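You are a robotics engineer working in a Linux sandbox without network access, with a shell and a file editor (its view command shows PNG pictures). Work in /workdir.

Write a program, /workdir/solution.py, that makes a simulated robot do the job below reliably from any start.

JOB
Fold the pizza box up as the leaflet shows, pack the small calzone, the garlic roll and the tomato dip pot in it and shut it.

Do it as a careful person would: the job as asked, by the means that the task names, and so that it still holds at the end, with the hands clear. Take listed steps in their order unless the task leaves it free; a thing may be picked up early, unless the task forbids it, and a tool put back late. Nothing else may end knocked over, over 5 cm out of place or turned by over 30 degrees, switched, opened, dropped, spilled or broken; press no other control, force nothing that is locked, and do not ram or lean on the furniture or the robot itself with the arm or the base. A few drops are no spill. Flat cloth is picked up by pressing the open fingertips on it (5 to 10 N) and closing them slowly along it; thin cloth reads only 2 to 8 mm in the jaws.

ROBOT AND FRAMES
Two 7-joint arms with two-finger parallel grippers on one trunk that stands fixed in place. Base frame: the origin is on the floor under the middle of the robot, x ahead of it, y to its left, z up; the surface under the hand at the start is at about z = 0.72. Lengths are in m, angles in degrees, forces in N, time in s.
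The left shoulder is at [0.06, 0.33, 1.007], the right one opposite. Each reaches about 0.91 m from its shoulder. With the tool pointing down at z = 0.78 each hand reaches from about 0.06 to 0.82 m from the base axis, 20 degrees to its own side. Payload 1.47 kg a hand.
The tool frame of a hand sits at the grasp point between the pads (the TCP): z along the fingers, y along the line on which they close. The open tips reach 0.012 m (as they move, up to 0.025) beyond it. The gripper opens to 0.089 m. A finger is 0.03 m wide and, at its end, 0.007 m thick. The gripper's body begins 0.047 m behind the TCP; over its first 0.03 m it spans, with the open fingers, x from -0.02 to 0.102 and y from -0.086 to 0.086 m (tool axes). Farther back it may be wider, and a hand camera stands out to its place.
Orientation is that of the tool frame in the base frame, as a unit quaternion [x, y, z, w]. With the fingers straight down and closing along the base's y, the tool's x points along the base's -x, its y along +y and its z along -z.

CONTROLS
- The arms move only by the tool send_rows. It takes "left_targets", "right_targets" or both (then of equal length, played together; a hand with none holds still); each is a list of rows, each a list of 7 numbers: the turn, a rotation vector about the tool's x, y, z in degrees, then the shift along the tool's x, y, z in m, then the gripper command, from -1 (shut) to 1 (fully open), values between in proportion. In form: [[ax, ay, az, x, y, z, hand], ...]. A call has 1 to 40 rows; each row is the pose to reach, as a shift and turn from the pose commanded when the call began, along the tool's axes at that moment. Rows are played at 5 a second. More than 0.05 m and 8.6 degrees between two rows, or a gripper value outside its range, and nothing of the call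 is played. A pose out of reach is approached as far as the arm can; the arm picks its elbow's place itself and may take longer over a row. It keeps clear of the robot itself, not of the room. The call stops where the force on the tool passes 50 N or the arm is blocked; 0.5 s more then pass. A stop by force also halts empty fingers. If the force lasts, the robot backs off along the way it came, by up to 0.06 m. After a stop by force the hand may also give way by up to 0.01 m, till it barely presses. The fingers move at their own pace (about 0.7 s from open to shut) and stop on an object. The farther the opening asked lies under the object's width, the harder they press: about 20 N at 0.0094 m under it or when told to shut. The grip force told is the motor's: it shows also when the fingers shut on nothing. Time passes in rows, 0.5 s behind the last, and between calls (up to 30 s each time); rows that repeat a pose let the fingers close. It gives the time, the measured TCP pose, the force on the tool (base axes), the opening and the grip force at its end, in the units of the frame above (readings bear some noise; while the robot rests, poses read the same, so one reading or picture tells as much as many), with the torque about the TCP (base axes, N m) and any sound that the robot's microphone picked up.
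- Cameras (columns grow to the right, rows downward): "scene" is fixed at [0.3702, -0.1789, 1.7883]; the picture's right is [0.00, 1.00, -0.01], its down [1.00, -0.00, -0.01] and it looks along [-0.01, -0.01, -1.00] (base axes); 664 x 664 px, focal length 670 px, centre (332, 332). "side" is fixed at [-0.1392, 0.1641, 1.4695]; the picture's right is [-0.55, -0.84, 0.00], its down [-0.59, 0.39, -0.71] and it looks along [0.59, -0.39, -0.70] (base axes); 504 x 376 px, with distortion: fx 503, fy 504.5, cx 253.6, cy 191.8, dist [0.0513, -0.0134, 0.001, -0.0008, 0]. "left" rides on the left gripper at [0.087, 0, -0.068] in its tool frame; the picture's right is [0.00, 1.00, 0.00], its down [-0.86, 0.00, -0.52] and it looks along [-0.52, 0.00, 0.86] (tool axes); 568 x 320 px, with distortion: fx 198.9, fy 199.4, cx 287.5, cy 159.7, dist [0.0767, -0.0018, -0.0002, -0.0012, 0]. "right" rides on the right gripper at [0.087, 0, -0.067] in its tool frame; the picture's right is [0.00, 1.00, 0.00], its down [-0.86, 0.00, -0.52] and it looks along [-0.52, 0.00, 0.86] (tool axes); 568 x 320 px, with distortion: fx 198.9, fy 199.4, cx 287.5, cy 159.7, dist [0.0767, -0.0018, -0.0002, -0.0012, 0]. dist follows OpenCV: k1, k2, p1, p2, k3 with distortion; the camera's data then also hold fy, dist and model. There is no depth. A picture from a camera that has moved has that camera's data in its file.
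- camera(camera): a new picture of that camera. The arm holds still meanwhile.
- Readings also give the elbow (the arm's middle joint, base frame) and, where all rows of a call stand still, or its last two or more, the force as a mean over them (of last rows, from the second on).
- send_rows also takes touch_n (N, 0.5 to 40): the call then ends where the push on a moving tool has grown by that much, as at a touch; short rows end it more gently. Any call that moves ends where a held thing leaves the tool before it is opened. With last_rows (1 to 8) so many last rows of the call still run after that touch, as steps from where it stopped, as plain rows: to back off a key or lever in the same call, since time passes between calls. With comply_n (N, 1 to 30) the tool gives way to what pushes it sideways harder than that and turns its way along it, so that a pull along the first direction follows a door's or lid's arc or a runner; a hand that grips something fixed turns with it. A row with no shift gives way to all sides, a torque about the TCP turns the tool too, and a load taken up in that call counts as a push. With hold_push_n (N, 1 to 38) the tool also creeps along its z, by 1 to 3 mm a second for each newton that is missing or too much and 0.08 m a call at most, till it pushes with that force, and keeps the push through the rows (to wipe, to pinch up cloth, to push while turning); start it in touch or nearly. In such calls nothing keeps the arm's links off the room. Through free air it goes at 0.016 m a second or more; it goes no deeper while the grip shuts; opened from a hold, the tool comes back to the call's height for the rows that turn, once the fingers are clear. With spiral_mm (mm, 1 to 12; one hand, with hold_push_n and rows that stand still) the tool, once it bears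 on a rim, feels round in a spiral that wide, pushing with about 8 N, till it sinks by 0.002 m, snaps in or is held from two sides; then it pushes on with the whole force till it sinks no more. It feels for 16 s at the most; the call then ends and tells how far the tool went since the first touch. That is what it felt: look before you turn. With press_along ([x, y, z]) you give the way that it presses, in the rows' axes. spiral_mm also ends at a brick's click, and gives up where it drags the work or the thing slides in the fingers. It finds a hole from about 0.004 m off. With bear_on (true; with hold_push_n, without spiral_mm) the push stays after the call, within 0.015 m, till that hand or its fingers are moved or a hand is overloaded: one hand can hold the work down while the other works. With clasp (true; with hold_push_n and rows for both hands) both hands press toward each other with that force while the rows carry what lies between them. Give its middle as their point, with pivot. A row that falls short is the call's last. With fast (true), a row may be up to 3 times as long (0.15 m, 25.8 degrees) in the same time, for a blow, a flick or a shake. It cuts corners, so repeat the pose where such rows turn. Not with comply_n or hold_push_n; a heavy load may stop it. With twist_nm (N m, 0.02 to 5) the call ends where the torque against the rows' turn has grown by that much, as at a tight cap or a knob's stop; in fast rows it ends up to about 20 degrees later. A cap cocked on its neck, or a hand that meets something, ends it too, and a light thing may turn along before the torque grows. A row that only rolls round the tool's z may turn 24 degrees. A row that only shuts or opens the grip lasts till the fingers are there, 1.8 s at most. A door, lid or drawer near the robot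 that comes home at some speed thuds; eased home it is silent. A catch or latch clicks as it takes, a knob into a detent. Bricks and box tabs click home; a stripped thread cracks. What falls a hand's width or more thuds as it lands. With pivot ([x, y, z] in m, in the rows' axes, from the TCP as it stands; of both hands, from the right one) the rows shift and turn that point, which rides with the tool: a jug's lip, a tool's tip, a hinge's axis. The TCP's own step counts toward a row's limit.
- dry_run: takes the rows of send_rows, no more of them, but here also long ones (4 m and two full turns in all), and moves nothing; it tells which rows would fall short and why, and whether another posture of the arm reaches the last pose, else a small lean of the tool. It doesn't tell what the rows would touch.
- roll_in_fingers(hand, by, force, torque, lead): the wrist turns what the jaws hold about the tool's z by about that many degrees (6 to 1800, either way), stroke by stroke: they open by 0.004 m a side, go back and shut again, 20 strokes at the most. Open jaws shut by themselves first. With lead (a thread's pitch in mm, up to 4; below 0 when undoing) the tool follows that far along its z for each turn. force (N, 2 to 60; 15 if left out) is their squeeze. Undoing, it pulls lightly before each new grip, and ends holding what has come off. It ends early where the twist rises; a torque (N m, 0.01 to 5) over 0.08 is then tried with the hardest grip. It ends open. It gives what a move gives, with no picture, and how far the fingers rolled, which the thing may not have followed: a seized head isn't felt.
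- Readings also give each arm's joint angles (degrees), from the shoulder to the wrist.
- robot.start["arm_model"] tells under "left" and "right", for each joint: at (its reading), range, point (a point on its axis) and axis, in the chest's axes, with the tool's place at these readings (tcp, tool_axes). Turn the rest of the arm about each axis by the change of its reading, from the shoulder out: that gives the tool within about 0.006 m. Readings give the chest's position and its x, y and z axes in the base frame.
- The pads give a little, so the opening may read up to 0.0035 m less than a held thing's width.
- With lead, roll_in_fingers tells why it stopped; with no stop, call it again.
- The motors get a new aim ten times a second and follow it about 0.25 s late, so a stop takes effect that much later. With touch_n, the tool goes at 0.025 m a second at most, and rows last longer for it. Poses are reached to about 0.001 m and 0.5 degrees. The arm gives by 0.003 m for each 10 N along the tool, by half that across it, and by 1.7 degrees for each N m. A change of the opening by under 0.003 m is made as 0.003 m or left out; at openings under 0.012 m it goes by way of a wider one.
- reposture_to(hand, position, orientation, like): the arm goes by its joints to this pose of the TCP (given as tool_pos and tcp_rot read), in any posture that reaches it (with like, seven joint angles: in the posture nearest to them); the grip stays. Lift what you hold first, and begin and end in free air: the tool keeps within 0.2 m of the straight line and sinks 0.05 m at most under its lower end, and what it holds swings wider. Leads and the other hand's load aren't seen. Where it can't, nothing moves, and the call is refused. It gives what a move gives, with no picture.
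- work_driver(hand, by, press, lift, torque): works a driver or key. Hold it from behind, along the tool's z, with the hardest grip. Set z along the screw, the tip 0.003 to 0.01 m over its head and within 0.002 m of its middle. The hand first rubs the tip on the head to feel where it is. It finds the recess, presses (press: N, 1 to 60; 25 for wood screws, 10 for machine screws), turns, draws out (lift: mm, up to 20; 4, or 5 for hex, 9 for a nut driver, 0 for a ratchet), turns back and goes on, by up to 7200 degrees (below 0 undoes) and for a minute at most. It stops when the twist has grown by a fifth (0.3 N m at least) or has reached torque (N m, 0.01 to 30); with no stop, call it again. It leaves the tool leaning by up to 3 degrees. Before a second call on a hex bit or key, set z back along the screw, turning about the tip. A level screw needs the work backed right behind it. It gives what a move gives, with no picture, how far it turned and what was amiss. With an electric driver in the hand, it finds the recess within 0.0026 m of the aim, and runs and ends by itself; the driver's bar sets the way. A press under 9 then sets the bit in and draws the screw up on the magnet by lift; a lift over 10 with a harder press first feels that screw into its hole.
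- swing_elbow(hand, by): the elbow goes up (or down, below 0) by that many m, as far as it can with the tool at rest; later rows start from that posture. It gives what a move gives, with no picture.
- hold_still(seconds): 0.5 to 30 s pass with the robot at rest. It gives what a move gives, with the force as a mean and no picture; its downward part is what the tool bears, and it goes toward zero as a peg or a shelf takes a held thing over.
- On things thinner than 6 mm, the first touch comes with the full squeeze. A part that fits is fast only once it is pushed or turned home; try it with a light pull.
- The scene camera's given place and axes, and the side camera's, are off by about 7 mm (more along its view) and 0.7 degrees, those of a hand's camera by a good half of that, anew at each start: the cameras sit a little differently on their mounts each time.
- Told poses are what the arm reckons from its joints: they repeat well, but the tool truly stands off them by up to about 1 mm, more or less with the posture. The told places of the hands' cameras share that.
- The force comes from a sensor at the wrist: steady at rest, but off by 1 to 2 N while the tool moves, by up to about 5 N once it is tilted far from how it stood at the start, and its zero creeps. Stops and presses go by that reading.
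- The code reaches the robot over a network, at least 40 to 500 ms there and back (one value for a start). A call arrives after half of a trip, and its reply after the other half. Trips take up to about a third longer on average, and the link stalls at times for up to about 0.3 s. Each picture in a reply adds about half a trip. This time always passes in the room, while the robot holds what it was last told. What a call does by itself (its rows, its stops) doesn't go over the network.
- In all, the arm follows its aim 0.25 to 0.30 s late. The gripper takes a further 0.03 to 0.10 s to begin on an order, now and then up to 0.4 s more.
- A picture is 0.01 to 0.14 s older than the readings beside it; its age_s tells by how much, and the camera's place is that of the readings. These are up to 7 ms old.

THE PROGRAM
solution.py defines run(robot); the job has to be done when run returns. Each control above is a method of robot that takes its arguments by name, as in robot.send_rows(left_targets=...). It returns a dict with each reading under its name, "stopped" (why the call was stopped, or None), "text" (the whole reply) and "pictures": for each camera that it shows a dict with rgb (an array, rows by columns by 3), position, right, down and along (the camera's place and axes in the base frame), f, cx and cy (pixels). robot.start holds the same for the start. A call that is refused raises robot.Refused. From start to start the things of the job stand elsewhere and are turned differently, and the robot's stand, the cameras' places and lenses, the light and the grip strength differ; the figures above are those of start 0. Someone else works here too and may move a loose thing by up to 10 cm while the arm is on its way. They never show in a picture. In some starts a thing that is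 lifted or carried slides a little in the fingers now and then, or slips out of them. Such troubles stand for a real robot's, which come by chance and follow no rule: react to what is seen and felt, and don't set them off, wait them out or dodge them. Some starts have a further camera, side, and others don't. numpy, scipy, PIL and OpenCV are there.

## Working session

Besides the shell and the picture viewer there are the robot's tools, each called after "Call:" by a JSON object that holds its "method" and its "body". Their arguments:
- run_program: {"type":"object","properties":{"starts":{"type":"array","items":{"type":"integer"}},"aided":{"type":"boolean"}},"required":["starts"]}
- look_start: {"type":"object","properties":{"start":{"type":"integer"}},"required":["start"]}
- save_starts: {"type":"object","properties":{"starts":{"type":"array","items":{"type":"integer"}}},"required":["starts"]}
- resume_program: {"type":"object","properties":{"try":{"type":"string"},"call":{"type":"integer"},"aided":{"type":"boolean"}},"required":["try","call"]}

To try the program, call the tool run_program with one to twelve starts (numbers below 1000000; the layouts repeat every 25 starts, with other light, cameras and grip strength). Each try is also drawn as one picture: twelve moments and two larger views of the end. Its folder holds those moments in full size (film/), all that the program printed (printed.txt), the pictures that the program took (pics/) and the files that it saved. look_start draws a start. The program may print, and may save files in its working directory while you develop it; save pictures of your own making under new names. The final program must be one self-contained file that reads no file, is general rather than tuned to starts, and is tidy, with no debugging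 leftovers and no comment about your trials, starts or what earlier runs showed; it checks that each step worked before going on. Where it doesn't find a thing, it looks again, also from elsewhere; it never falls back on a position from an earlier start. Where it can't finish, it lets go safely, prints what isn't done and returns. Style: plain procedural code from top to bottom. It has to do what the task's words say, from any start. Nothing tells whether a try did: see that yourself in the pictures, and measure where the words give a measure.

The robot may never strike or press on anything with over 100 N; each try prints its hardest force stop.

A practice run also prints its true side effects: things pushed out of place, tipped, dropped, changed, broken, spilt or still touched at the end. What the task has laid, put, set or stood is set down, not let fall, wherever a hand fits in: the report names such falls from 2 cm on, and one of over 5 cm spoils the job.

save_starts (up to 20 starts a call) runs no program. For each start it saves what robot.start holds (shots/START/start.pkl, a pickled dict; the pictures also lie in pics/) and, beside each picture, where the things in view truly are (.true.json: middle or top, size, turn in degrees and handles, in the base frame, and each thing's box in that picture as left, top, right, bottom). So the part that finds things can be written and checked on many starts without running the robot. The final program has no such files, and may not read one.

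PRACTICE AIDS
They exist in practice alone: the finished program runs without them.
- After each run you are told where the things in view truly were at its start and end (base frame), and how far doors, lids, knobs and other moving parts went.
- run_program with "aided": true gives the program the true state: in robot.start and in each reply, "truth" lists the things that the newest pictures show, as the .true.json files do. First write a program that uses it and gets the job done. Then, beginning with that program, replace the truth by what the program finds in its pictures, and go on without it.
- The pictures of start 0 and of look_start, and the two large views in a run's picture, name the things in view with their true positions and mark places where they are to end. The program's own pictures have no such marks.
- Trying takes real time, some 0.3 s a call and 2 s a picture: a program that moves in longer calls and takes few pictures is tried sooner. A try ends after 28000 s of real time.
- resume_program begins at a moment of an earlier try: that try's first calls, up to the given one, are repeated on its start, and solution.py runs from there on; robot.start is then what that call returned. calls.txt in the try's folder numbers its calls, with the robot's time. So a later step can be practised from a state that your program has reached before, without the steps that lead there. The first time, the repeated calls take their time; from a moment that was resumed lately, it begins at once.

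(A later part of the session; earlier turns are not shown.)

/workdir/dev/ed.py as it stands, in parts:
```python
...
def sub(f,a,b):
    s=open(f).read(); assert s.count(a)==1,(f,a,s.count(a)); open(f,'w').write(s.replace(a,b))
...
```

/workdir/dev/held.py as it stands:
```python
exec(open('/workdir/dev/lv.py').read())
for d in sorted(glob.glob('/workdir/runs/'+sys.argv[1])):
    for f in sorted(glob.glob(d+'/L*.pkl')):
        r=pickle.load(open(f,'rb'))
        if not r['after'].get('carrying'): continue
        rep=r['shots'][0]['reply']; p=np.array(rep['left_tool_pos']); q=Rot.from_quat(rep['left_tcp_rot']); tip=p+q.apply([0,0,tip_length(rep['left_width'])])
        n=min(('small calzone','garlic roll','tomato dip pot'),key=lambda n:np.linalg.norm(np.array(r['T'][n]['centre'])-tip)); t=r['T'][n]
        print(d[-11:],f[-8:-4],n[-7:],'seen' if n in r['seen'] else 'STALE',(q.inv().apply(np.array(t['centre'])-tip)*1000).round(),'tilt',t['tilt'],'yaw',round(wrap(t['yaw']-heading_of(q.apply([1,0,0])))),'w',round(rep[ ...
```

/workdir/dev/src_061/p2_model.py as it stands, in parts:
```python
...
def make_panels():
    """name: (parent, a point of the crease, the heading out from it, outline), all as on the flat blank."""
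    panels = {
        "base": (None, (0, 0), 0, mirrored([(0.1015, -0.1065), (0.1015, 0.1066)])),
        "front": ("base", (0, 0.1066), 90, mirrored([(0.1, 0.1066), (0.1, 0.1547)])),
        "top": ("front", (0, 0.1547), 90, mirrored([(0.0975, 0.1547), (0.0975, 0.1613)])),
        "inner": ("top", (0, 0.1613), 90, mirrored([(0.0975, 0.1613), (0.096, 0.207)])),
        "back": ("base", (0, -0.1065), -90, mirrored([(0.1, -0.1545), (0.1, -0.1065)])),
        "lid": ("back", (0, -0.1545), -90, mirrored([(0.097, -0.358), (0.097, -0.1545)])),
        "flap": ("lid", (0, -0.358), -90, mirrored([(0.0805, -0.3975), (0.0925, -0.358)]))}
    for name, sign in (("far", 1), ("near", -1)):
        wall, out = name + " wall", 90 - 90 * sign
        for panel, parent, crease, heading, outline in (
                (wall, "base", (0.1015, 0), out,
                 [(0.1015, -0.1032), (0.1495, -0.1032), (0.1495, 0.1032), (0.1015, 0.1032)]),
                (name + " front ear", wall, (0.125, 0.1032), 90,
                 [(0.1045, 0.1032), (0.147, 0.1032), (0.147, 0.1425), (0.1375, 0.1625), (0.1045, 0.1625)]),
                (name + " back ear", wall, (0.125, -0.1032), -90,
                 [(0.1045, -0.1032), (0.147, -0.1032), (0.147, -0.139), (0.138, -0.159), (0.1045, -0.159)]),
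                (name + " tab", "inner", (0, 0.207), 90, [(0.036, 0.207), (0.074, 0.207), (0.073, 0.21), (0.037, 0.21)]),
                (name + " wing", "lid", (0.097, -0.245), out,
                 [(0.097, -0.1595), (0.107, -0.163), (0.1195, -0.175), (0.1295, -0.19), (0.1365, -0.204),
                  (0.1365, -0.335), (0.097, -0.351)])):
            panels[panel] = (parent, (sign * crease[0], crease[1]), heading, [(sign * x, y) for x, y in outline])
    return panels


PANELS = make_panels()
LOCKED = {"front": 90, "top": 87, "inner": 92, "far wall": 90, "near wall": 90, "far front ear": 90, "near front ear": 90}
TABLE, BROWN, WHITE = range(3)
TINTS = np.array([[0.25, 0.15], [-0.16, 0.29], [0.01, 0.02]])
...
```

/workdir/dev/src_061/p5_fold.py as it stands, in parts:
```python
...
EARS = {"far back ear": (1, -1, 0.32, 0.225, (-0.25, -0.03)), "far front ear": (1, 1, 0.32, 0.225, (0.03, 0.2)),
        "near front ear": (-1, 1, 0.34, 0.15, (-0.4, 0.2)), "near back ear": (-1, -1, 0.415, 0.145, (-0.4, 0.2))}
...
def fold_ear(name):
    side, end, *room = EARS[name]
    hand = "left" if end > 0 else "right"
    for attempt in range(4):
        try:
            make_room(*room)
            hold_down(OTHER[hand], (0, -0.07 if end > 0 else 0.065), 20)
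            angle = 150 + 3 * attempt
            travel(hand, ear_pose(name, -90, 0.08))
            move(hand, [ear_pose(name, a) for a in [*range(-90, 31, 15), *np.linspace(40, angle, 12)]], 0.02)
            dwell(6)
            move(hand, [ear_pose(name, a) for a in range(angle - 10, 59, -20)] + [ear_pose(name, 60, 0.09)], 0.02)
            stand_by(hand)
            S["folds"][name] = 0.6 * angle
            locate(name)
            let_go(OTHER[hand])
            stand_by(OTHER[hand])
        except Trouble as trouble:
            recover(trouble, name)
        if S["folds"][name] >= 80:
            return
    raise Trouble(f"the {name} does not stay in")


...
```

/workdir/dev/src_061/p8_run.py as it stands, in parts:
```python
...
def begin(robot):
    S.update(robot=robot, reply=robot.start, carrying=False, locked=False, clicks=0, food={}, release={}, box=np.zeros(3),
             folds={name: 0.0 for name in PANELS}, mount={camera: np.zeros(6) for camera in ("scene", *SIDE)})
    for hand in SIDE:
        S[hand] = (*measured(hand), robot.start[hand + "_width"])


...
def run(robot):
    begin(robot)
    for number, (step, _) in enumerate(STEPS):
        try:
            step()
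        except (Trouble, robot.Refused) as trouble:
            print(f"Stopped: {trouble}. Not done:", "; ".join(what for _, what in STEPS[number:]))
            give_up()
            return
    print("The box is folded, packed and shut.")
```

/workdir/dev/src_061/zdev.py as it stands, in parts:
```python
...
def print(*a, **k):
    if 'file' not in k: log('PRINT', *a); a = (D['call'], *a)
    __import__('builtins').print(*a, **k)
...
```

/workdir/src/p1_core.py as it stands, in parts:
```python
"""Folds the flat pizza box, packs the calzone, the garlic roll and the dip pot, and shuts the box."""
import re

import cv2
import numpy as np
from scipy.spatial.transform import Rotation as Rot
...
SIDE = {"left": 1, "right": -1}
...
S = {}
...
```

```bash
cd /workdir; cat dev/lg.sh; ls runs/065_start19 | head; W=170 dev/lg.sh 065_start19 255 275; echo ------; W=170 dev/lg.sh 065_start23 58 76
```

```text
#!/bin/bash
# lg.sh RUN FROM TO [grep -v pattern]
d=/workdir/runs/$1; [ -d $d ] || d=$(ls -d /workdir/runs/$1* | head -1)
awk -v a=$2 -v b=$3 '$1>=a && $1<=b' $d/log.txt | grep -vE "${4:-press_to}" | sed -E 's/ (l|r)\[[^]]*\] F(\[[^]]*\]) w0.0 g[0-9.]*/ H\2/; s/ w0.0 g[0-9.]*//; s/\[ +/[/g; s/ +/ /g; s/^([0-9]+) [a-z_<>]*>/\1 /' | cut -c1-${W:-170}
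F0634.pkl
F0636.pkl
F0638.pkl
F0640.pkl
F0642.pkl
F0644.pkl
F0646.pkl
F0648.pkl
F0653.pkl
F0672.pkl
266 slide_blank l*[6.2 130.5 3.1] F[-6. 1.2 13.6] r*[18.3 -220.1 2.2] F[-6.7 -1.5 16.9] w0.0 g22.0 
267 slide_blank l*[5.6 130.2 3.3] F[-5.9 0.1 13. ] r*[18.8 -219.9 2.4] F[-6.5 -1.2 15.2] w0.0 g22.1 
268 slide_blank l*[3.5 130.5 3.5] F[-0.2 0. -0.1] r*[15.9 -219.1 2.4] F[-0.2 0. 1.9] w0.0 g21.7 
268 ! stopped in row 3 (right hand): the force on the tool passed its limit at 50 N (the readings are from after the stop); the commanded pose is now the measured one
268 PRINT Starting the step again: a move was cut short: stopped in row 3 (right hand): the force on the tool passed its limit at 50 N (the readings are from after the st
269 rise l*[2.4 130.6 115.2] F[0.2 0.4 0. ] 
270 rise r*[15.4 -219.8 116.1] F[-0.6 -0.1 1. ] 
271 rise l*[2. 130.8 136.5] F[-0.1 0.1 0.4] j[25 17 23 112 -8 53 52] 
272 travel l*[40. 220.1 199.6] F[-0.1 -0.2 -0.1] j[17 6 20 115 -2 60 38] 
273 elbow_up H[-0.1 -0.3 -0.2] j[17 6 20 115 -2 60 38] 
273 ! left hand out of reach, approached as far as the arm can: row 1
274 rise r*[15.3 -218.7 136. ] F[-0.6 -0.4 0.8] j[-19 -10 9 143 2 47 -12] 
275 travel r*[39.8 -221.4 199.6] F[-0.6 -0.2 0.9] j[-19 -11 8 133 2 58 -12] 
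------
58 feel_card H[2.3 0.8 20.9] r*[-136.7 1.3 4.2] F[-0.3 0.2 0.6] w50.0 
59 feel_card H[2.4 0.5 21. ] r*[-136.5 1.2 3.3] F[0. 0. 1.2] w50.0 
60 feel_card H[2.5 0.7 21.2] r*[-136.5 1.2 3.4] F[0.2 0. 1.5] w50.5 g0.4 
61 feel_card H[2.3 0.8 21.1] r*[-136.5 1.4 3.2] F[-0.1 -0.4 3.2] w50.5 
62 feel_card H[2.3 0.5 20.5] r*[-136.9 1.1 7.2] F[-0.1 0.3 0.7] w50.0 
63 catch_edge H[2.6 0.3 20.8] r*[-172.8 0.8 7.5] F[-0. 0.3 0.5] w50.0 
64 catch_edge H[2.2 0.6 21. ] r*[-172.6 1.3 0.6] F[-0.1 0.4 0.8] w50.5 
65 catch_edge H[2.5 0.4 21.2] r*[-166.6 1.3 0.3] F[-3.1 0.6 4.6] w50.5 g1.4 
66 catch_edge H[2.4 0.3 20.8] r*[-166.3 0.9 0.5] F[-7.9 2.3 4.4] w50.8 g1.5 
67 catch_edge H[2.5 0.3 20.9] r*[-166. 1.1 0.5] F[-8.8 2.2 2.9] w50.8 g1.4 
68 catch_edge H[2.5 0.1 20.9] r*[-166. 1.1 0.9] F[-8.2 2.9 0.4] w50.8 g1.0 
69 catch_edge H[3.1 0.2 20.2] r*[-166. -2.2 3.1] F[-6.7 1.3 -1.6] w50.0 nw=5
70 sweep_flap H[3.9 -1. 19.8] r*[-160.2 -4.1 17.2] F[-9.6 -1.5 -1.8] w50.5 nw=24
71 sweep_flap r*[-154.1 -3.2 26.1] F[-0.1 -0. 0.8] w50.0 nw=15
71 ! stopped in row 5 (left hand): the force on the tool passed its limit at 50 N (the readings are from after the stop); the commanded pose is now the measured one
71 PRINT Starting the step again: a move was cut short: stopped in row 5 (left hand): the force on the tool passed its limit at 50 N (the readings are from after the stop
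72 rise r*[-154.4 -3.1 117.2] F[0.1 0.3 0.4] w50.0 
73 let_go l*[35.4 -3.3 13.5] F[0.2 -0.1 -0.3] 
74 rise l*[35.8 -2.8 98.9] F[-0.2 -0.2 -0.4] 
75 rise l*[35.1 -2.9 118.4] F[0.1 -0.1 -0.1] 
76 rise l*[35.4 -2.8 138.9] F[-0.2 -0. -0.2] j[12 35 39 102 3 29 -53] 
```

```bash
cd /workdir; python3 dev/held.py '065*' 2>&1 | tail -50
```

```text
065_start15 0685 calzone seen [ -0.  -0. -15.] tilt 0 yaw 89 w 51.2 g 8.2 Fz 1.3
065_start15 0724 ic roll seen [  1.   0. -12.] tilt 0 yaw -16 w 47.6 g 2.9 Fz 2.7
065_start15 0750 dip pot seen [ -1.   0. -13.] tilt 0 yaw 95 w 52.4 g 17.9 Fz -0.1
065_start16 0685 calzone seen [ -1.  -0. -16.] tilt 0 yaw 89 w 51.3 g 8.6 Fz 0.1
065_start16 0712 ic roll seen [  3.  -1. -12.] tilt 0 yaw -104 w 46.8 g 2.9 Fz 0.4
065_start16 0738 dip pot seen [  2.  -0. -13.] tilt 0 yaw 76 w 52.5 g 17.4 Fz -0.4
065_start17 0677 calzone seen [ -2.  -0. -14.] tilt 0 yaw -88 w 51.1 g 10.4 Fz 2.2
065_start17 0704 ic roll seen [ -1.  -1. -12.] tilt 0 yaw 71 w 46.8 g 3.2 Fz 3.0
065_start17 0731 dip pot seen [ -1.  -0. -11.] tilt 0 yaw -109 w 52.6 g 17.8 Fz 2.7
065_start18 0610 calzone seen [ -1.  -0. -15.] tilt 0 yaw 90 w 50.8 g 10.1 Fz 2.8
065_start18 0636 ic roll seen [  2.   0. -13.] tilt 0 yaw -119 w 46.7 g 2.7 Fz 2.3
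065_start18 0662 dip pot seen [ -1.   0. -13.] tilt 0 yaw 51 w 52.4 g 16.2 Fz 0.3
065_start19 0666 calzone seen [ -4.   0. -15.] tilt 0 yaw -91 w 50.8 g 9.6 Fz 0.3
065_start19 0692 ic roll seen [ -0.  -0. -13.] tilt 0 yaw 93 w 46.5 g 3.0 Fz 1.5
065_start19 0718 dip pot seen [ -1.   0. -11.] tilt 0 yaw -86 w 52.4 g 15.7 Fz 0.9
065_start20 0645 calzone seen [ -1.  -1. -15.] tilt 0 yaw 89 w 51.2 g 8.3 Fz -0.7
065_start20 0671 ic roll seen [  1.  -0. -12.] tilt 0 yaw -99 w 46.8 g 2.1 Fz 0.5
065_start20 0698 dip pot seen [  0.  -1. -12.] tilt 0 yaw 80 w 52.0 g 16.3 Fz -0.7
065_start21 0705 calzone seen [  0.  -0. -15.] tilt 0 yaw -91 w 50.8 g 10.5 Fz 2.5
065_start21 0734 ic roll seen [ -1.   0. -13.] tilt 0 yaw 81 w 47.2 g 1.5 Fz 0.2
065_start21 0760 dip pot seen [ -1.  -0. -12.] tilt 0 yaw -99 w 51.8 g 18.4 Fz 0.3
065_start22 0631 calzone seen [ -1.   1. -16.] tilt 0 yaw -92 w 51.4 g 7.3 Fz -0.3
065_start22 0658 ic roll seen [  2.   0. -12.] tilt 0 yaw 108 w 47.4 g 2.8 Fz 2.4
065_start22 0684 dip pot seen [  2.  -0. -12.] tilt 0 yaw -2 w 52.5 g 15.6 Fz 0.3
065_start23 0641 calzone seen [ -2.   0. -16.] tilt 0 yaw 92 w 51.5 g 9.1 Fz 0.5
065_start23 0667 ic roll seen [ -0.  -0. -13.] tilt 0 yaw -108 w 47.3 g 3.5 Fz 2.4
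065_start23 0693 dip pot seen [ -0.   0. -12.] tilt 0 yaw 72 w 52.5 g 16.2 Fz 0.0
065_start24 0615 calzone seen [ -2.  -0. -16.] tilt 0 yaw -90 w 51.2 g 8.1 Fz 2.7
065_start24 0641 ic roll seen [  1.  -0. -13.] tilt 0 yaw 75 w 46.8 g 2.9 Fz 1.2
065_start24 0667 dip pot seen [ -0.   0. -12.] tilt 0 yaw -105 w 52.4 g 19.4 Fz 0.6
```

```bash
cd /workdir; awk 'length>120{print FILENAME":"FNR": "length}' src/p*.py; python3 -m pyflakes solution.py 2>&1 | head; python3 - <<'E'
import re,ast
s=open('solution.py').read()
t=ast.parse(s)
names=[n.name for n in t.body if isinstance(n,(ast.FunctionDef,ast.ClassDef))]
for n in t.body:
    if isinstance(n,ast.Assign):
        for x in ast.walk(n.targets[0]):
            if isinstance(x,ast.Name): names.append(x.id)
for n in names:
    c=len(re.findall(r'\b'+n+r'\b',s))
    if c<2: print('unused',n)
# unused locals/args
for f in ast.walk(t):
    if isinstance(f,ast.FunctionDef):
        st={x.id for x in ast.walk(f) if isinstance(x,ast.Name) and isinstance(x.ctx,ast.Store)}|{a.arg for a in f.args.args}
        ld={x.id for x in ast.walk(f) if isinstance(x,ast.Name) and isinstance(x.ctx,ast.Load)}
        u=st-ld-{'_'}
        if u: print(f.name,u)
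E
cat src/mk.py; cat src/zdev.py | head -120
```

```text
src/p2_model.py:29: 121
src/p2_model.py:38: 122
src/p8_run.py:7: 122
python3.13: No module named pyflakes
fold_ear {'side'}
#!/usr/bin/env python3
"""mk.py [dev [to=STEP] [from=RUN:STEP]]"""
import sys,glob,pickle,os
os.chdir('/workdir/src')
s=''.join(open(f).read() for f in sorted(glob.glob('p[0-9]*.py')))
if 'dev' in sys.argv:
    o=dict(a.split('=') for a in sys.argv if '=' in a); res=first=None
    if 'from' in o:
        run,first=o['from'].split(':'); res=open(f'/workdir/runs/{run}/state_{first}.pkl','rb').read(); print('resume',run,'call',pickle.loads(res)['call'])
    s+=open('zdev.py').read()+f"RESUME={res!r}\nFIRST={first!r}\nLASTSTEP={o.get('to')!r}\n"
    if 'extra' in o: s+=open(o['extra']).read()
open('/workdir/solution.py','w').write(s); compile(s,'s','exec'); print(len(s.split('\n')),'lines')


# ======== development overlay
import pickle, sys, traceback, time
from scipy.optimize import least_squares
np.set_printoptions(precision=4, suppress=True, linewidth=200)
T = {}; LAST = {}; D = {'call': 0, 'seen': set(), 'shots': [], 'elbow': 0, 'fmax': 0, 'err': [0, 0, 0]}; LOG = open('log.txt', 'w')
TN = {'front': 'front wall', 'top': 'wall top', 'inner': 'inner wall', 'back': 'back wall', 'lid': 'lid', 'flap': 'lid flap'}
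for a, b in (('far', 'left'), ('near', 'right')):
    TN.update({a + ' wall': b + ' side', a + ' front ear': b + ' front ear', a + ' back ear': b + ' back ear', a + ' wing': b + ' lid wing'})
PIV = {'front': (0, .1066), 'back': (0, -.1065), 'far wall': (.1015, 0), 'near wall': (-.1015, 0), 'top': (0, .1547), 'inner': (0, .1613), 'lid': (0, -.1545), 'flap': (0, -.358)}
def log(*a): print(D['call'], *a, file=LOG, flush=True)
def print(*a, **k):
    if 'file' not in k: log('PRINT', *a); a = (D['call'], *a)
    __import__('builtins').print(*a, **k)
def short(n): return ''.join(w[0] for w in n.replace('wing','W').split()) if ' ' in n else n
def tfolds(): return {**{n: T.get('pizza box ' + t, {}).get('now', 0) for n, t in TN.items()}, 'far tab': 0, 'near tab': 0, 'base': 0}
def angles():
    f = tfolds(); ch = [n for n in f if abs(f[n] - LAST.get(n, 0)) > .9]; LAST.update({n: f[n] for n in ch})
    return ' '.join(f'{short(n)}={f[n]:.0f}' for n in ch)
def tbox():
    folds = tfolds(); b = T['pizza box']; box = np.array([*b['centre'][:2], wrap(b['yaw'] - 180)])
    use = [n for n in PIV if 'pizza box ' + TN[n] in D['seen']]; w = 1 if 'pizza box' in D['seen'] else .001
    def res(p):
        fr = panel_frames(p, folds); r = [w * (p[2] - box[2]) * .001, *(w * (p[:2] - box[:2]))]
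        for n in use: r += list((fr[n][0] @ [*PIV[n], .0015] + fr[n][1] - T['pizza box ' + TN[n]]['pivot'])[:2])
        return np.array(r) * 1000
    return least_squares(res, box, x_scale=[.001, .001, .1]).x
def caller():
    st = [f for f in traceback.extract_stack()[:-2] if f.name not in ('call', 'move', 'move_hands', 'dwell', '<listcomp>')]
    return st[-2].name + '>' + st[-1].name
class Spy:
    def __init__(self, robot): self.r = robot; self.start = robot.start; self.Refused = robot.Refused; self.note(robot.start)
    def note(self, r):
        for x in r.get('truth') or []: T[x['name']] = x; D['seen'].add(x['name'])
    def __getattr__(self, name):
        def call(**k):
            D['call'] += 1
            if name != 'camera': D['seen'] = set()
            r = getattr(self.r, name)(**k)
            if name != 'hold_still': self.note(r)
            if name == 'camera':
                p = r['pictures'][k['camera']]
                D['shots'].append(dict(name=k['camera'], call=D['call'], pic={**p, 'rgb': cv2.imencode('.jpg', np.ascontiguousarray(p['rgb']), [1, 97, cv2.IMWRITE_JPEG_SAMPLING_FACTOR, cv2.IMWRITE_JPEG_SAMPLING_FACTOR_444])[1]},
                                       reply={a: b for a, b in S['reply'].items() if a not in ('pictures', 'text', 'truth', 'arm_model')}))
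                return r
            if name == 'dry_run': return r
            old, S['reply'] = S['reply'], r; s = ''
            for h in SIDE:
                F = force(h); D['fmax'] = max(D['fmax'], np.linalg.norm(F))
                if h + '_targets' in k or k.get('hand') == h or abs(F).max() > 4:
                    s += f" {h[0]}{'*' if h + '_targets' in k else ''}{(tip_place(h) * 1000).round(1)} F{F.round(1)} w{r[h + '_width'] * 1000:.1f}" + (f" g{r[h + '_finger_force']:.1f}" if r[h + '_finger_force'] > .3 else '')
                    if 'travel' in caller() or 'elbow' in caller() or 'fold_ear' in caller(): s += f" j{np.round(r[h + '_joint angles']).astype(int)}"
            S['reply'] = old; D['elbow'] = min(D['elbow'], r['right_elbow'][1])
            log(caller(), s, angles())
            for l in r['text'].split('\n'):
                if not l.startswith(('stops so far', 'time_s', 'left_', 'right_', 'chest', 'left joints', 'right joints', 'truth', 'taken')) and 'changed by as much' not in l and 'hardest press' not in l: log('   !', l[:230])
            return r
        return call
def state(): return {k: v for k, v in S.items() if k not in ('robot', 'reply')}
_locate, _fit, _survey = locate, fit_box, survey
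def fit_box(*a, **k):
    r = _fit(*a, **k); D['fits'].append(round(float(r[0]), 2)); return r
def judged(fn, tag):
    def inner(*a):
        before = pickle.dumps(state()); D['shots'] = []; D['fits'] = []; t = time.process_time()
        try: return fn(*a)
        finally:
            rec = dict(args=a, before=pickle.loads(before), after=state(), shots=D['shots'], T=dict(T), seen=set(D['seen']))
            s = ''
            if 'pizza box' in T:
                tb, tf = tbox(), tfolds(); e = (S['box'] - tb) * [1000, 1000, 1]; rec.update(box=tb, folds=tf)
                s = f'err{e.round(1)} ' + ' '.join(f'{short(n)}:{S["folds"][n]:.0f}/{tf[n]:.0f}' for n in TN if abs(S['folds'][n] - tf[n]) > 2.5 or n in a)
                D['err'] = np.maximum(D['err'], abs(e))
            else: s = ' '.join(f'{short(n)}:{S["folds"][n]:.0f}' for n in a)
            log('  ' + tag, S['box'].round(3), D['fits'], s, f'{time.process_time() - t:.1f}s')
            pickle.dump(rec, open(f"L{D['call']:04d}.pkl", 'wb'))
    return inner
locate, survey = judged(_locate, 'LOCATE'), judged(_survey, 'SURVEY')
def staged(step):
    def inner():
        pickle.dump(dict(S=state(), call=D['call'], T=T), open(f'state_{step.__name__}.pkl', 'wb')); log('=====', step.__name__)
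        D.update(elbow=0, fmax=0, err=[0, 0, 0]); n = D['call']
        try: step()
        finally:
            ch = tfolds() if T else S['folds']
            log('#####', f"{n} {step.__name__[-10:]} {S['box'].round(3)} e{np.round(D['err'], 1)} el{D['elbow'] - S.get('wall', 0):.2f}",
                  ' '.join(f'{short(k)}={ch[k]:.0f}' for k in TN if abs(ch[k] - D.get('shown', {}).get(k, 0)) > 2)); D['shown'] = dict(ch)
    return inner
_begin = begin
def begin(robot):
    global STEPS
    spy = Spy(robot); _begin(spy)
    names = [s.__name__ for s, _ in STEPS]
    if RESUME:
        st = pickle.loads(RESUME); S.update(st['S']); D['call'] = st['call']; T.update({**st['T'], **T}); D['shown'] = tfolds()
    STEPS = [(staged(s), w) for s, w in STEPS[names.index(FIRST) if FIRST else 0: names.index(LASTSTEP) + 1 if LASTSTEP else None]]
_spot = spot_food
def spot_food(view, name, around, reach, support):
    r = _spot(view, name, around, reach, support); s = ''
    t = T.get({'calzone': 'small calzone', 'dip pot': 'tomato dip pot'}.get(name, name))
    if t: s = f"err{((np.array(r[1:3]) - t['centre'][:2]) * 1000).round(0)} z{t['centre'][2] - TABLE_Z:.3f} yaw{t['yaw']} tilt{t.get('tilt')}"
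    log('  SPOT', name, f'{r[0]:.2f}', np.round(r[1:], 3), support, s)
    if D['shots']: pickle.dump(dict(name=name, around=around, reach=reach, support=support, shot=D['shots'][-1], S=state(), T=dict(T)), open(f"F{D['call']:04d}.pkl", 'wb'))
    return r
```

```bash
cd /workdir; cp -r src dev/src_065; cat dev/ed.py; cd src; python3 - <<'E'
exec(open('/workdir/dev/ed.py').read())
sub('p1_core.py','"""Folds the flat pizza box, packs the calzone, the garlic roll and the dip pot, and shuts the box."""',
'''"""Folds the flat pizza box, packs the calzone, the garlic roll and the dip pot, and shuts the box.

The box is followed by fitting a model of its panels to the pictures. Card springs back, so each panel is pushed well
past its place while the other hand pins the box down, and is then measured and pushed again if need be.
"""''')
sub('p2_model.py','''                (name + " tab", "inner", (0, 0.207), 90, [(0.036, 0.207), (0.074, 0.207), (0.073, 0.21), (0.037, 0.21)]),
''','''                (name + " tab", "inner", (0, 0.207), 90,
                 [(0.036, 0.207), (0.074, 0.207), (0.073, 0.21), (0.037, 0.21)]),
''')
sub('p2_model.py','''LOCKED = {"front": 90, "top": 87, "inner": 92, "far wall": 90, "near wall": 90, "far front ear": 90, "near front ear": 90}''',
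'''LOCKED = {"front": 90, "top": 87, "inner": 92,
          "far wall": 90, "near wall": 90, "far front ear": 90, "near front ear": 90}''')
sub('p8_run.py','''    S.update(robot=robot, reply=robot.start, carrying=False, locked=False, clicks=0, food={}, release={}, box=np.zeros(3),
             folds={name: 0.0 for name in PANELS}, mount={camera: np.zeros(6) for camera in ("scene", *SIDE)})''',
'''    S.update(robot=robot, reply=robot.start, carrying=False, locked=False, clicks=0, food={}, release={},
             box=np.zeros(3), folds={name: 0.0 for name in PANELS},
             mount={camera: np.zeros(6) for camera in ("scene", *SIDE)})''')
sub('p5_fold.py','''    side, end, *room = EARS[name]
    hand = "left" if end > 0 else "right"''','''    _, end, *room = EARS[name]
    hand = "left" if end > 0 else "right"''')
sub('p8_run.py','''        except (Trouble, robot.Refused) as trouble:
            print(f"Stopped''','''        except Exception as trouble:
            print(f"Stopped''')
E
./mk.py; awk 'length>120{print FILENAME":"FNR": "length}' ../solution.py
```

```text
import re,os
os.chdir('/workdir/src')
def sub(f,a,b):
    s=open(f).read(); assert s.count(a)==1,(f,a,s.count(a)); open(f,'w').write(s.replace(a,b))
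def fn(f,name,new):
    s=open(f).read(); m=re.search(r'^def '+name+r'\(.*?(?=^\n\n|\Z)',s,re.S|re.M); assert m,name
    open(f,'w').write(s[:m.start()]+new.strip('\n')+'\n'+s[m.end():])
1491 lines
```

Call:
{"method": "run_program", "body": {"starts": [1031,2158,3261,4310,5444]}}

```text
start 1031: the program ran to its end; ended at 1318 s after 751 calls; force stops 0; side effects: none; picture: runs/066_start1031/film.png
truly, at the start (base frame, m): pizza box middle [0.343, -0.137, 0.721], turned -177.0 degrees; small calzone middle [0.51, 0.233, 0.748], turned -86.0 degrees; pizza box inside top [0.344, -0.139, 0.723], turned -177.0 degrees; garlic roll middle [0.39, 0.224, 0.748], turned 94.0 degrees; tomato dip pot middle [0.308, 0.218, 0.748], turned -86.0 degrees; serving board middle [0.425, 0.227, 0.726], turned -86.0 degrees; box leaflet middle [0.801, 0.002, 0.853], turned -105.0 degrees; pizza box left side middle [0.469, -0.131, 0.721], turned to 0.0 degrees (shut 90.0, open 0.0); pizza box left back ear middle [0.475, -0.261, 0.721], turned to 0.0 degrees (shut 90.0, open 0.0); pizza box left front ear middle [0.462, 0.001, 0.721], turned to -0.0 degrees (shut 90.0, open 0.0); folded red t-shirt middle [0.379, 0.492, 0.751], turned -89.0 degrees; pizza box inner wall middle [0.334, 0.048, 0.721], turned to 0.0 degrees (shut 90.0, open 0.0); folded red t-shirt middle [0.388, 0.497, 0.73], turned -91.0 degrees; pizza box wall top middle [0.335, 0.021, 0.721], turned to 0.0 degrees (shut 90.0, open 0.0); pizza box left lid wing middle [0.473, -0.391, 0.721], turned to 0.0 degrees (shut 90.0, open 0.0); pizza box back wall middle [0.35, -0.268, 0.721], turned to -0.0 degrees (shut 90.0, open 0.0)
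truly, at the end (base frame, m): pizza box middle [0.437, 0.019, 0.721], turned -180.0 degrees; small calzone middle [0.433, -0.024, 0.739], turned -90.0 degrees; pizza box inside top [0.437, 0.017, 0.723], turned -180.0 degrees; garlic roll middle [0.474, 0.059, 0.739], turned 50.0 degrees; tomato dip pot middle [0.397, 0.057, 0.739], turned -40.0 degrees; pizza box wall top middle [0.436, 0.123, 0.77], turned to 87.9 degrees (shut 90.0, open 0.0); serving board middle [0.425, 0.227, 0.726], turned -86.0 degrees; pizza box front wall middle [0.436, 0.126, 0.746], turned to 89.4 degrees (shut 90.0, open 0.0); pizza box left front ear middle [0.509, 0.123, 0.746], turned to 89.6 degrees (shut 90.0, open 0.0); pizza box inner wall middle [0.436, 0.119, 0.746], turned to 91.2 degrees (shut 90.0, open 0.0); pizza box lid flap middle [0.436, 0.114, 0.748], turned to 86.6 degrees (shut 90.0, open 0.0); pizza box lid middle [0.437, 0.012, 0.769], turned to 93.0 degrees (shut 90.0, open 0.0); pizza box left lid wing middle [0.532, 0.016, 0.75], turned to 96.1 degrees (shut 90.0, open 0.0); pizza box left side middle [0.539, 0.02, 0.746], turned to 89.9 degrees (shut 90.0, open 0.0); pizza box right lid wing middle [0.342, 0.015, 0.75], turned to 97.2 degrees (shut 90.0, open 0.0); pizza box right side middle [0.335, 0.018, 0.746], turned to 89.9 degrees (shut 90.0, open 0.0)
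truly, parts that move: pizza box left side turns from 90 (shut) to 0 (open) degrees: 0 at the start, 0 to 158 on the way, 89.9 at the end; pizza box left back ear turns from 90 (shut) to 0 (open) degrees: 0 at the start, -69.5 to 150.8 on the way, 89.4 at the end; pizza box left front ear turns from 90 (shut) to 0 (open) degrees: -0 at the start, -69.5 to 148.5 on the way, 89.6 at the end; pizza box inner wall turns from 90 (shut) to 0 (open) degrees: 0 at the start, 0 to 109 on the way, 91.2 at the end; pizza box wall top turns from 90 (shut) to 0 (open) degrees: 0 at the start, 0 to 97.9 on the way, 87.9 at the end; pizza box left lid wing turns from 90 (shut) to 0 (open) degrees: 0 at the start, 0 to 161.5 on the way, 96.1 at the end; pizza box back wall turns from 90 (shut) to 0 (open) degrees: -0 at the start, -0.1 to 90.5 on the way, 87.4 at the end; pizza box front wall turns from 90 (shut) to 0 (open) degrees: -0 at the start, -0 to 90.6 on the way, 89.4 at the end
Starting the step again: the garlic roll has moved
The box is folded, packed and shut.

start 2158: the program ran to its end; ended at 1671 s after 874 calls; force stops 0; side effects: none; picture: runs/066_start2158/film.png
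truly, at the start (base frame, m): pizza box middle [0.417, -0.244, 0.721], turned 176.0 degrees; small calzone middle [0.431, 0.129, 0.748], turned 110.0 degrees; pizza box inside top [0.416, -0.246, 0.723], turned 176.0 degrees; garlic roll middle [0.544, 0.17, 0.748], turned -70.0 degrees; tomato dip pot middle [0.621, 0.199, 0.748], turned 110.0 degrees; pizza box left side middle [0.542, -0.253, 0.721], turned to 0.0 degrees (shut 90.0, open 0.0); pizza box front wall middle [0.426, -0.113, 0.721], turned to -0.0 degrees (shut 90.0, open 0.0); pizza box left front ear middle [0.551, -0.121, 0.721], turned to -0.0 degrees (shut 90.0, open 0.0); pizza box wall top middle [0.428, -0.086, 0.721], turned to -0.0 degrees (shut 90.0, open 0.0); pizza box back wall middle [0.407, -0.374, 0.721], turned to 0.0 degrees (shut 90.0, open 0.0); pizza box left back ear middle [0.532, -0.383, 0.721], turned to 0.0 degrees (shut 90.0, open 0.0); serving board middle [0.511, 0.158, 0.726], turned 110.0 degrees; pizza box inner wall middle [0.43, -0.059, 0.721], turned to 0.0 degrees (shut 90.0, open 0.0); pizza box right side middle [0.291, -0.235, 0.721], turned to 0.0 degrees (shut 90.0, open 0.0); pizza box right front ear middle [0.301, -0.103, 0.721], turned to -0.0 degrees (shut 90.0, open 0.0); pizza box right back ear middle [0.282, -0.365, 0.721], turned to 0.0 degrees (shut 90.0, open 0.0)
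truly, at the end (base frame, m): pizza box middle [0.442, -0.056, 0.721], turned 180.0 degrees; small calzone middle [0.414, -0.058, 0.739], turned 85.0 degrees; pizza box inside top [0.442, -0.057, 0.723], turned 180.0 degrees; garlic roll middle [0.48, -0.017, 0.739], turned -115.0 degrees; tomato dip pot middle [0.486, -0.099, 0.739], turned 64.0 degrees; pizza box wall top middle [0.442, 0.048, 0.77], turned to 86.9 degrees (shut 90.0, open 0.0); serving board middle [0.511, 0.158, 0.726], turned 110.0 degrees; pizza box front wall middle [0.442, 0.051, 0.746], turned to 89.4 degrees (shut 90.0, open 0.0); pizza box left front ear middle [0.515, 0.047, 0.746], turned to 89.6 degrees (shut 90.0, open 0.0); pizza box inner wall middle [0.442, 0.044, 0.746], turned to 92.2 degrees (shut 90.0, open 0.0); pizza box lid flap middle [0.442, 0.04, 0.746], turned to 86.2 degrees (shut 90.0, open 0.0); pizza box right front ear middle [0.37, 0.048, 0.746], turned to 89.6 degrees (shut 90.0, open 0.0); pizza box lid middle [0.442, -0.063, 0.768], turned to 93.5 degrees (shut 90.0, open 0.0); pizza box left lid wing middle [0.537, -0.06, 0.749], turned to 95.4 degrees (shut 90.0, open 0.0); pizza box left side middle [0.544, -0.056, 0.746], turned to 89.8 degrees (shut 90.0, open 0.0); pizza box right lid wing middle [0.348, -0.06, 0.749], turned to 98.8 degrees (shut 90.0, open 0.0)
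truly, parts that move: pizza box left side turns from 90 (shut) to 0 (open) degrees: 0 at the start, 0 to 158.2 on the way, 89.8 at the end; pizza box front wall turns from 90 (shut) to 0 (open) degrees: -0 at the start, -0.1 to 90.6 on the way, 89.4 at the end; pizza box left front ear turns from 90 (shut) to 0 (open) degrees: -0 at the start, -70.3 to 148.3 on the way, 89.6 at the end; pizza box wall top turns from 90 (shut) to 0 (open) degrees: -0 at the start, -0 to 97.9 on the way, 86.9 at the end; pizza box back wall turns from 90 (shut) to 0 (open) degrees: 0 at the start, -0.1 to 90.5 on the way, 87.5 at the end; pizza box left back ear turns from 90 (shut) to 0 (open) degrees: 0 at the start, -70.3 to 151.5 on the way, 89.4 at the end; pizza box inner wall turns from 90 (shut) to 0 (open) degrees: 0 at the start, 0 to 109 on the way, 92.2 at the end; pizza box right side turns from 90 (shut) to 0 (open) degrees: 0 at the start, 0 to 158.9 on the way, 89.9 at the end
The box is folded, packed and shut.

start 3261: the program ran to its end; ended at 1233 s after 761 calls; force stops 0; side effects: none; picture: runs/066_start3261/film.png
truly, at the start (base frame, m): pizza box middle [0.407, -0.069, 0.721], turned -169.0 degrees; small calzone middle [0.385, 0.292, 0.748], turned 78.0 degrees; pizza box inside top [0.407, -0.07, 0.723], turned -169.0 degrees; garlic roll middle [0.502, 0.266, 0.748], turned -102.0 degrees; tomato dip pot middle [0.582, 0.248, 0.748], turned 78.0 degrees; serving board middle [0.468, 0.273, 0.726], turned 78.0 degrees; folded red t-shirt middle [0.38, 0.542, 0.751], turned -89.0 degrees; pizza box left side middle [0.53, -0.044, 0.721], turned to 0.0 degrees (shut 90.0, open 0.0); pizza box left front ear middle [0.504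, 0.086, 0.721], turned to -0.0 degrees (shut 90.0, open 0.0); pizza box front wall middle [0.381, 0.059, 0.721], turned to -0.0 degrees (shut 90.0, open 0.0); pizza box inner wall middle [0.371, 0.113, 0.721], turned to 0.0 degrees (shut 90.0, open 0.0); pizza box wall top middle [0.376, 0.086, 0.721], turned to 0.0 degrees (shut 90.0, open 0.0); folded red t-shirt middle [0.388, 0.547, 0.73], turned -91.0 degrees; pizza box left back ear middle [0.555, -0.172, 0.721], turned to 0.0 degrees (shut 90.0, open 0.0); pizza box back wall middle [0.433, -0.197, 0.721], turned to -0.0 degrees (shut 90.0, open 0.0); pizza box right side middle [0.284, -0.093, 0.721], turned to 0.0 degrees (shut 90.0, open 0.0)
truly, at the end (base frame, m): pizza box middle [0.435, 0.063, 0.721], turned -179.0 degrees; small calzone middle [0.436, 0.02, 0.739], turned 90.0 degrees; pizza box inside top [0.435, 0.061, 0.723], turned -179.0 degrees; garlic roll middle [0.398, 0.1, 0.739], turned -56.0 degrees; pizza box wall top middle [0.434, 0.166, 0.77], turned to 87.9 degrees (shut 90.0, open 0.0); serving board middle [0.468, 0.273, 0.726], turned 78.0 degrees; pizza box front wall middle [0.434, 0.169, 0.746], turned to 89.4 degrees (shut 90.0, open 0.0); pizza box left front ear middle [0.507, 0.167, 0.746], turned to 89.6 degrees (shut 90.0, open 0.0); pizza box lid flap middle [0.434, 0.158, 0.75], turned to 87.1 degrees (shut 90.0, open 0.0); pizza box inner wall middle [0.434, 0.162, 0.746], turned to 91.2 degrees (shut 90.0, open 0.0); pizza box right front ear middle [0.362, 0.165, 0.746], turned to 89.6 degrees (shut 90.0, open 0.0); pizza box lid middle [0.435, 0.055, 0.77], turned to 92.4 degrees (shut 90.0, open 0.0); pizza box left lid wing middle [0.531, 0.06, 0.751], turned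 to 94.5 degrees (shut 90.0, open 0.0); pizza box left side middle [0.537, 0.064, 0.746], turned to 89.8 degrees (shut 90.0, open 0.0); pizza box right lid wing middle [0.34, 0.058, 0.751], turned to 96.5 degrees (shut 90.0, open 0.0); pizza box right side middle [0.334, 0.062, 0.746], turned to 89.9 degrees (shut 90.0, open 0.0)
truly, parts that move: pizza box left side turns from 90 (shut) to 0 (open) degrees: 0 at the start, 0 to 157.7 on the way, 89.8 at the end; pizza box left front ear turns from 90 (shut) to 0 (open) degrees: -0 at the start, -68.2 to 150.5 on the way, 89.6 at the end; pizza box front wall turns from 90 (shut) to 0 (open) degrees: -0 at the start, -0 to 90.6 on the way, 89.4 at the end; pizza box inner wall turns from 90 (shut) to 0 (open) degrees: 0 at the start, 0 to 109 on the way, 91.2 at the end; pizza box wall top turns from 90 (shut) to 0 (open) degrees: 0 at the start, 0 to 98 on the way, 87.9 at the end; pizza box left back ear turns from 90 (shut) to 0 (open) degrees: 0 at the start, -68.2 to 150.5 on the way, 89.4 at the end; pizza box back wall turns from 90 (shut) to 0 (open) degrees: -0 at the start, -0.1 to 90.5 on the way, 87.4 at the end; pizza box right side turns from 90 (shut) to 0 (open) degrees: 0 at the start, 0 to 158.1 on the way, 89.9 at the end
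The box is folded, packed and shut.

start 4310: the program ran to its end; ended at 1240 s after 772 calls; force stops 0; side effects: none; picture: runs/066_start4310/film.png
truly, at the start (base frame, m): pizza box middle [0.458, -0.191, 0.721], turned 152.0 degrees; small calzone middle [0.364, 0.143, 0.748], turned 107.0 degrees; pizza box inside top [0.457, -0.192, 0.723], turned 152.0 degrees; garlic roll middle [0.479, 0.177, 0.748], turned -73.0 degrees; tomato dip pot middle [0.557, 0.201, 0.748], turned 107.0 degrees; serving board middle [0.445, 0.167, 0.726], turned 107.0 degrees; pizza box back wall middle [0.397, -0.307, 0.721], turned to -0.0 degrees (shut 90.0, open 0.0); pizza box right side middle [0.346, -0.133, 0.721], turned to 0.0 degrees (shut 90.0, open 0.0); pizza box right back ear middle [0.286, -0.248, 0.721], turned to 0.0 degrees (shut 90.0, open 0.0); folded red t-shirt middle [0.429, 0.442, 0.751], turned -89.0 degrees; pizza box left side middle [0.569, -0.249, 0.721], turned to 0.0 degrees (shut 90.0, open 0.0); pizza box left back ear middle [0.509, -0.364, 0.721], turned to 0.0 degrees (shut 90.0, open 0.0); pizza box right front ear middle [0.408, -0.016, 0.721], turned to -0.0 degrees (shut 90.0, open 0.0); pizza box front wall middle [0.518, -0.075, 0.721], turned to -0.0 degrees (shut 90.0, open 0.0); folded red t-shirt middle [0.438, 0.447, 0.73], turned -91.0 degrees; pizza box lid middle [0.339, -0.418, 0.721], turned to 0.0 degrees (shut 90.0, open 0.0)
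truly, at the end (base frame, m): pizza box middle [0.438, -0.039, 0.721], turned -180.0 degrees; pizza box inside top [0.438, -0.041, 0.723], turned -180.0 degrees; pizza box wall top middle [0.438, 0.064, 0.77], turned to 87.2 degrees (shut 90.0, open 0.0); serving board middle [0.445, 0.167, 0.726], turned 107.0 degrees; pizza box front wall middle [0.438, 0.067, 0.746], turned to 89.4 degrees (shut 90.0, open 0.0); pizza box left front ear middle [0.51, 0.064, 0.746], turned to 89.6 degrees (shut 90.0, open 0.0); pizza box inner wall middle [0.438, 0.06, 0.746], turned to 91.9 degrees (shut 90.0, open 0.0); pizza box lid flap middle [0.438, 0.056, 0.749], turned to 86.8 degrees (shut 90.0, open 0.0); pizza box right front ear middle [0.366, 0.064, 0.746], turned to 89.6 degrees (shut 90.0, open 0.0); pizza box lid middle [0.438, -0.047, 0.769], turned to 92.9 degrees (shut 90.0, open 0.0); pizza box left lid wing middle [0.534, -0.043, 0.75], turned to 95.1 degrees (shut 90.0, open 0.0); pizza box left side middle [0.54, -0.039, 0.746], turned to 89.9 degrees (shut 90.0, open 0.0); pizza box right lid wing middle [0.344, -0.044, 0.75], turned to 98.4 degrees (shut 90.0, open 0.0); pizza box right side middle [0.337, -0.04, 0.746], turned to 89.9 degrees (shut 90.0, open 0.0); folded red t-shirt middle [0.429, 0.442, 0.751], turned -89.0 degrees; folded red t-shirt middle [0.438, 0.447, 0.73], turned -91.0 degrees
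truly, parts that move: pizza box back wall turns from 90 (shut) to 0 (open) degrees: -0 at the start, -0.1 to 90.5 on the way, 87.4 at the end; pizza box right side turns from 90 (shut) to 0 (open) degrees: 0 at the start, 0 to 159 on the way, 89.9 at the end; pizza box right back ear turns from 90 (shut) to 0 (open) degrees: 0 at the start, -72.7 to 150.8 on the way, 89.4 at the end; pizza box left side turns from 90 (shut) to 0 (open) degrees: 0 at the start, 0 to 157.7 on the way, 89.9 at the end; pizza box left back ear turns from 90 (shut) to 0 (open) degrees: 0 at the start, -68.6 to 151.6 on the way, 89.4 at the end; pizza box right front ear turns from 90 (shut) to 0 (open) degrees: -0 at the start, -72.7 to 149 on the way, 89.6 at the end; pizza box front wall turns from 90 (shut) to 0 (open) degrees: -0 at the start, -0 to 90.6 on the way, 89.4 at the end; pizza box lid turns from 90 (shut) to 0 (open) degrees: 0 at the start, -0.5 to 92.9 on the way, 92.9 at the end
The box is folded, packed and shut.

start 5444: the program ran to its end; ended at 1137 s after 755 calls; force stops 0; side effects: none; picture: runs/066_start5444/film.png
truly, at the start (base frame, m): pizza box middle [0.435, -0.202, 0.721], turned 173.0 degrees; small calzone middle [0.535, 0.168, 0.748], turned -87.0 degrees; pizza box inside top [0.435, -0.204, 0.723], turned 173.0 degrees; garlic roll middle [0.415, 0.161, 0.748], turned 93.0 degrees; tomato dip pot middle [0.333, 0.156, 0.748], turned -87.0 degrees; serving board middle [0.45, 0.163, 0.726], turned -87.0 degrees; folded red t-shirt middle [0.429, 0.442, 0.751], turned -89.0 degrees; pizza box front wall middle [0.451, -0.072, 0.721], turned to -0.0 degrees (shut 90.0, open 0.0); pizza box right side middle [0.311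, -0.187, 0.721], turned to 0.0 degrees (shut 90.0, open 0.0); pizza box wall top middle [0.455, -0.045, 0.721], turned to -0.0 degrees (shut 90.0, open 0.0); pizza box left side middle [0.56, -0.217, 0.721], turned to 0.0 degrees (shut 90.0, open 0.0); folded red t-shirt middle [0.438, 0.447, 0.73], turned -91.0 degrees; pizza box right front ear middle [0.327, -0.055, 0.721], turned to -0.0 degrees (shut 90.0, open 0.0); pizza box back wall middle [0.42, -0.332, 0.721], turned to 0.0 degrees (shut 90.0, open 0.0); pizza box inner wall middle [0.458, -0.018, 0.721], turned to 0.0 degrees (shut 90.0, open 0.0); pizza box left front ear middle [0.576, -0.086, 0.721], turned to -0.0 degrees (shut 90.0, open 0.0)
truly, at the end (base frame, m): pizza box middle [0.439, -0.036, 0.721], turned -180.0 degrees; small calzone middle [0.437, -0.08, 0.739], turned -90.0 degrees; pizza box inside top [0.439, -0.038, 0.723], turned -180.0 degrees; garlic roll middle [0.478, 0.003, 0.739], turned 49.0 degrees; tomato dip pot middle [0.399, 0.003, 0.739], turned -41.0 degrees; pizza box wall top middle [0.438, 0.067, 0.77], turned to 87.3 degrees (shut 90.0, open 0.0); serving board middle [0.45, 0.163, 0.726], turned -87.0 degrees; pizza box front wall middle [0.438, 0.07, 0.746], turned to 89.4 degrees (shut 90.0, open 0.0); pizza box left front ear middle [0.51, 0.068, 0.746], turned to 89.6 degrees (shut 90.0, open 0.0); pizza box lid flap middle [0.438, 0.059, 0.75], turned to 87.1 degrees (shut 90.0, open 0.0); pizza box inner wall middle [0.438, 0.063, 0.746], turned to 91.8 degrees (shut 90.0, open 0.0); pizza box right front ear middle [0.366, 0.066, 0.746], turned to 89.6 degrees (shut 90.0, open 0.0); pizza box lid middle [0.439, -0.044, 0.77], turned to 92.5 degrees (shut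 90.0, open 0.0); pizza box left lid wing middle [0.534, -0.039, 0.751], turned to 95.4 degrees (shut 90.0, open 0.0); pizza box left side middle [0.54, -0.036, 0.746], turned to 89.9 degrees (shut 90.0, open 0.0); pizza box right lid wing middle [0.344, -0.041, 0.751], turned to 97.1 degrees (shut 90.0, open 0.0)
truly, parts that move: pizza box front wall turns from 90 (shut) to 0 (open) degrees: -0 at the start, -0 to 90.6 on the way, 89.4 at the end; pizza box right side turns from 90 (shut) to 0 (open) degrees: 0 at the start, 0 to 158.7 on the way, 89.9 at the end; pizza box wall top turns from 90 (shut) to 0 (open) degrees: -0 at the start, -0 to 97.8 on the way, 87.3 at the end; pizza box left side turns from 90 (shut) to 0 (open) degrees: 0 at the start, 0 to 158.4 on the way, 89.9 at the end; pizza box right front ear turns from 90 (shut) to 0 (open) degrees: -0 at the start, -71.9 to 151.5 on the way, 89.6 at the end; pizza box back wall turns from 90 (shut) to 0 (open) degrees: 0 at the start, -0.1 to 90.5 on the way, 87.4 at the end; pizza box inner wall turns from 90 (shut) to 0 (open) degrees: 0 at the start, 0 to 109.1 on the way, 91.8 at the end; pizza box left front ear turns from 90 (shut) to 0 (open) degrees: -0 at the start, -70.9 to 149.3 on the way, 89.6 at the end
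The box is folded, packed and shut.
```

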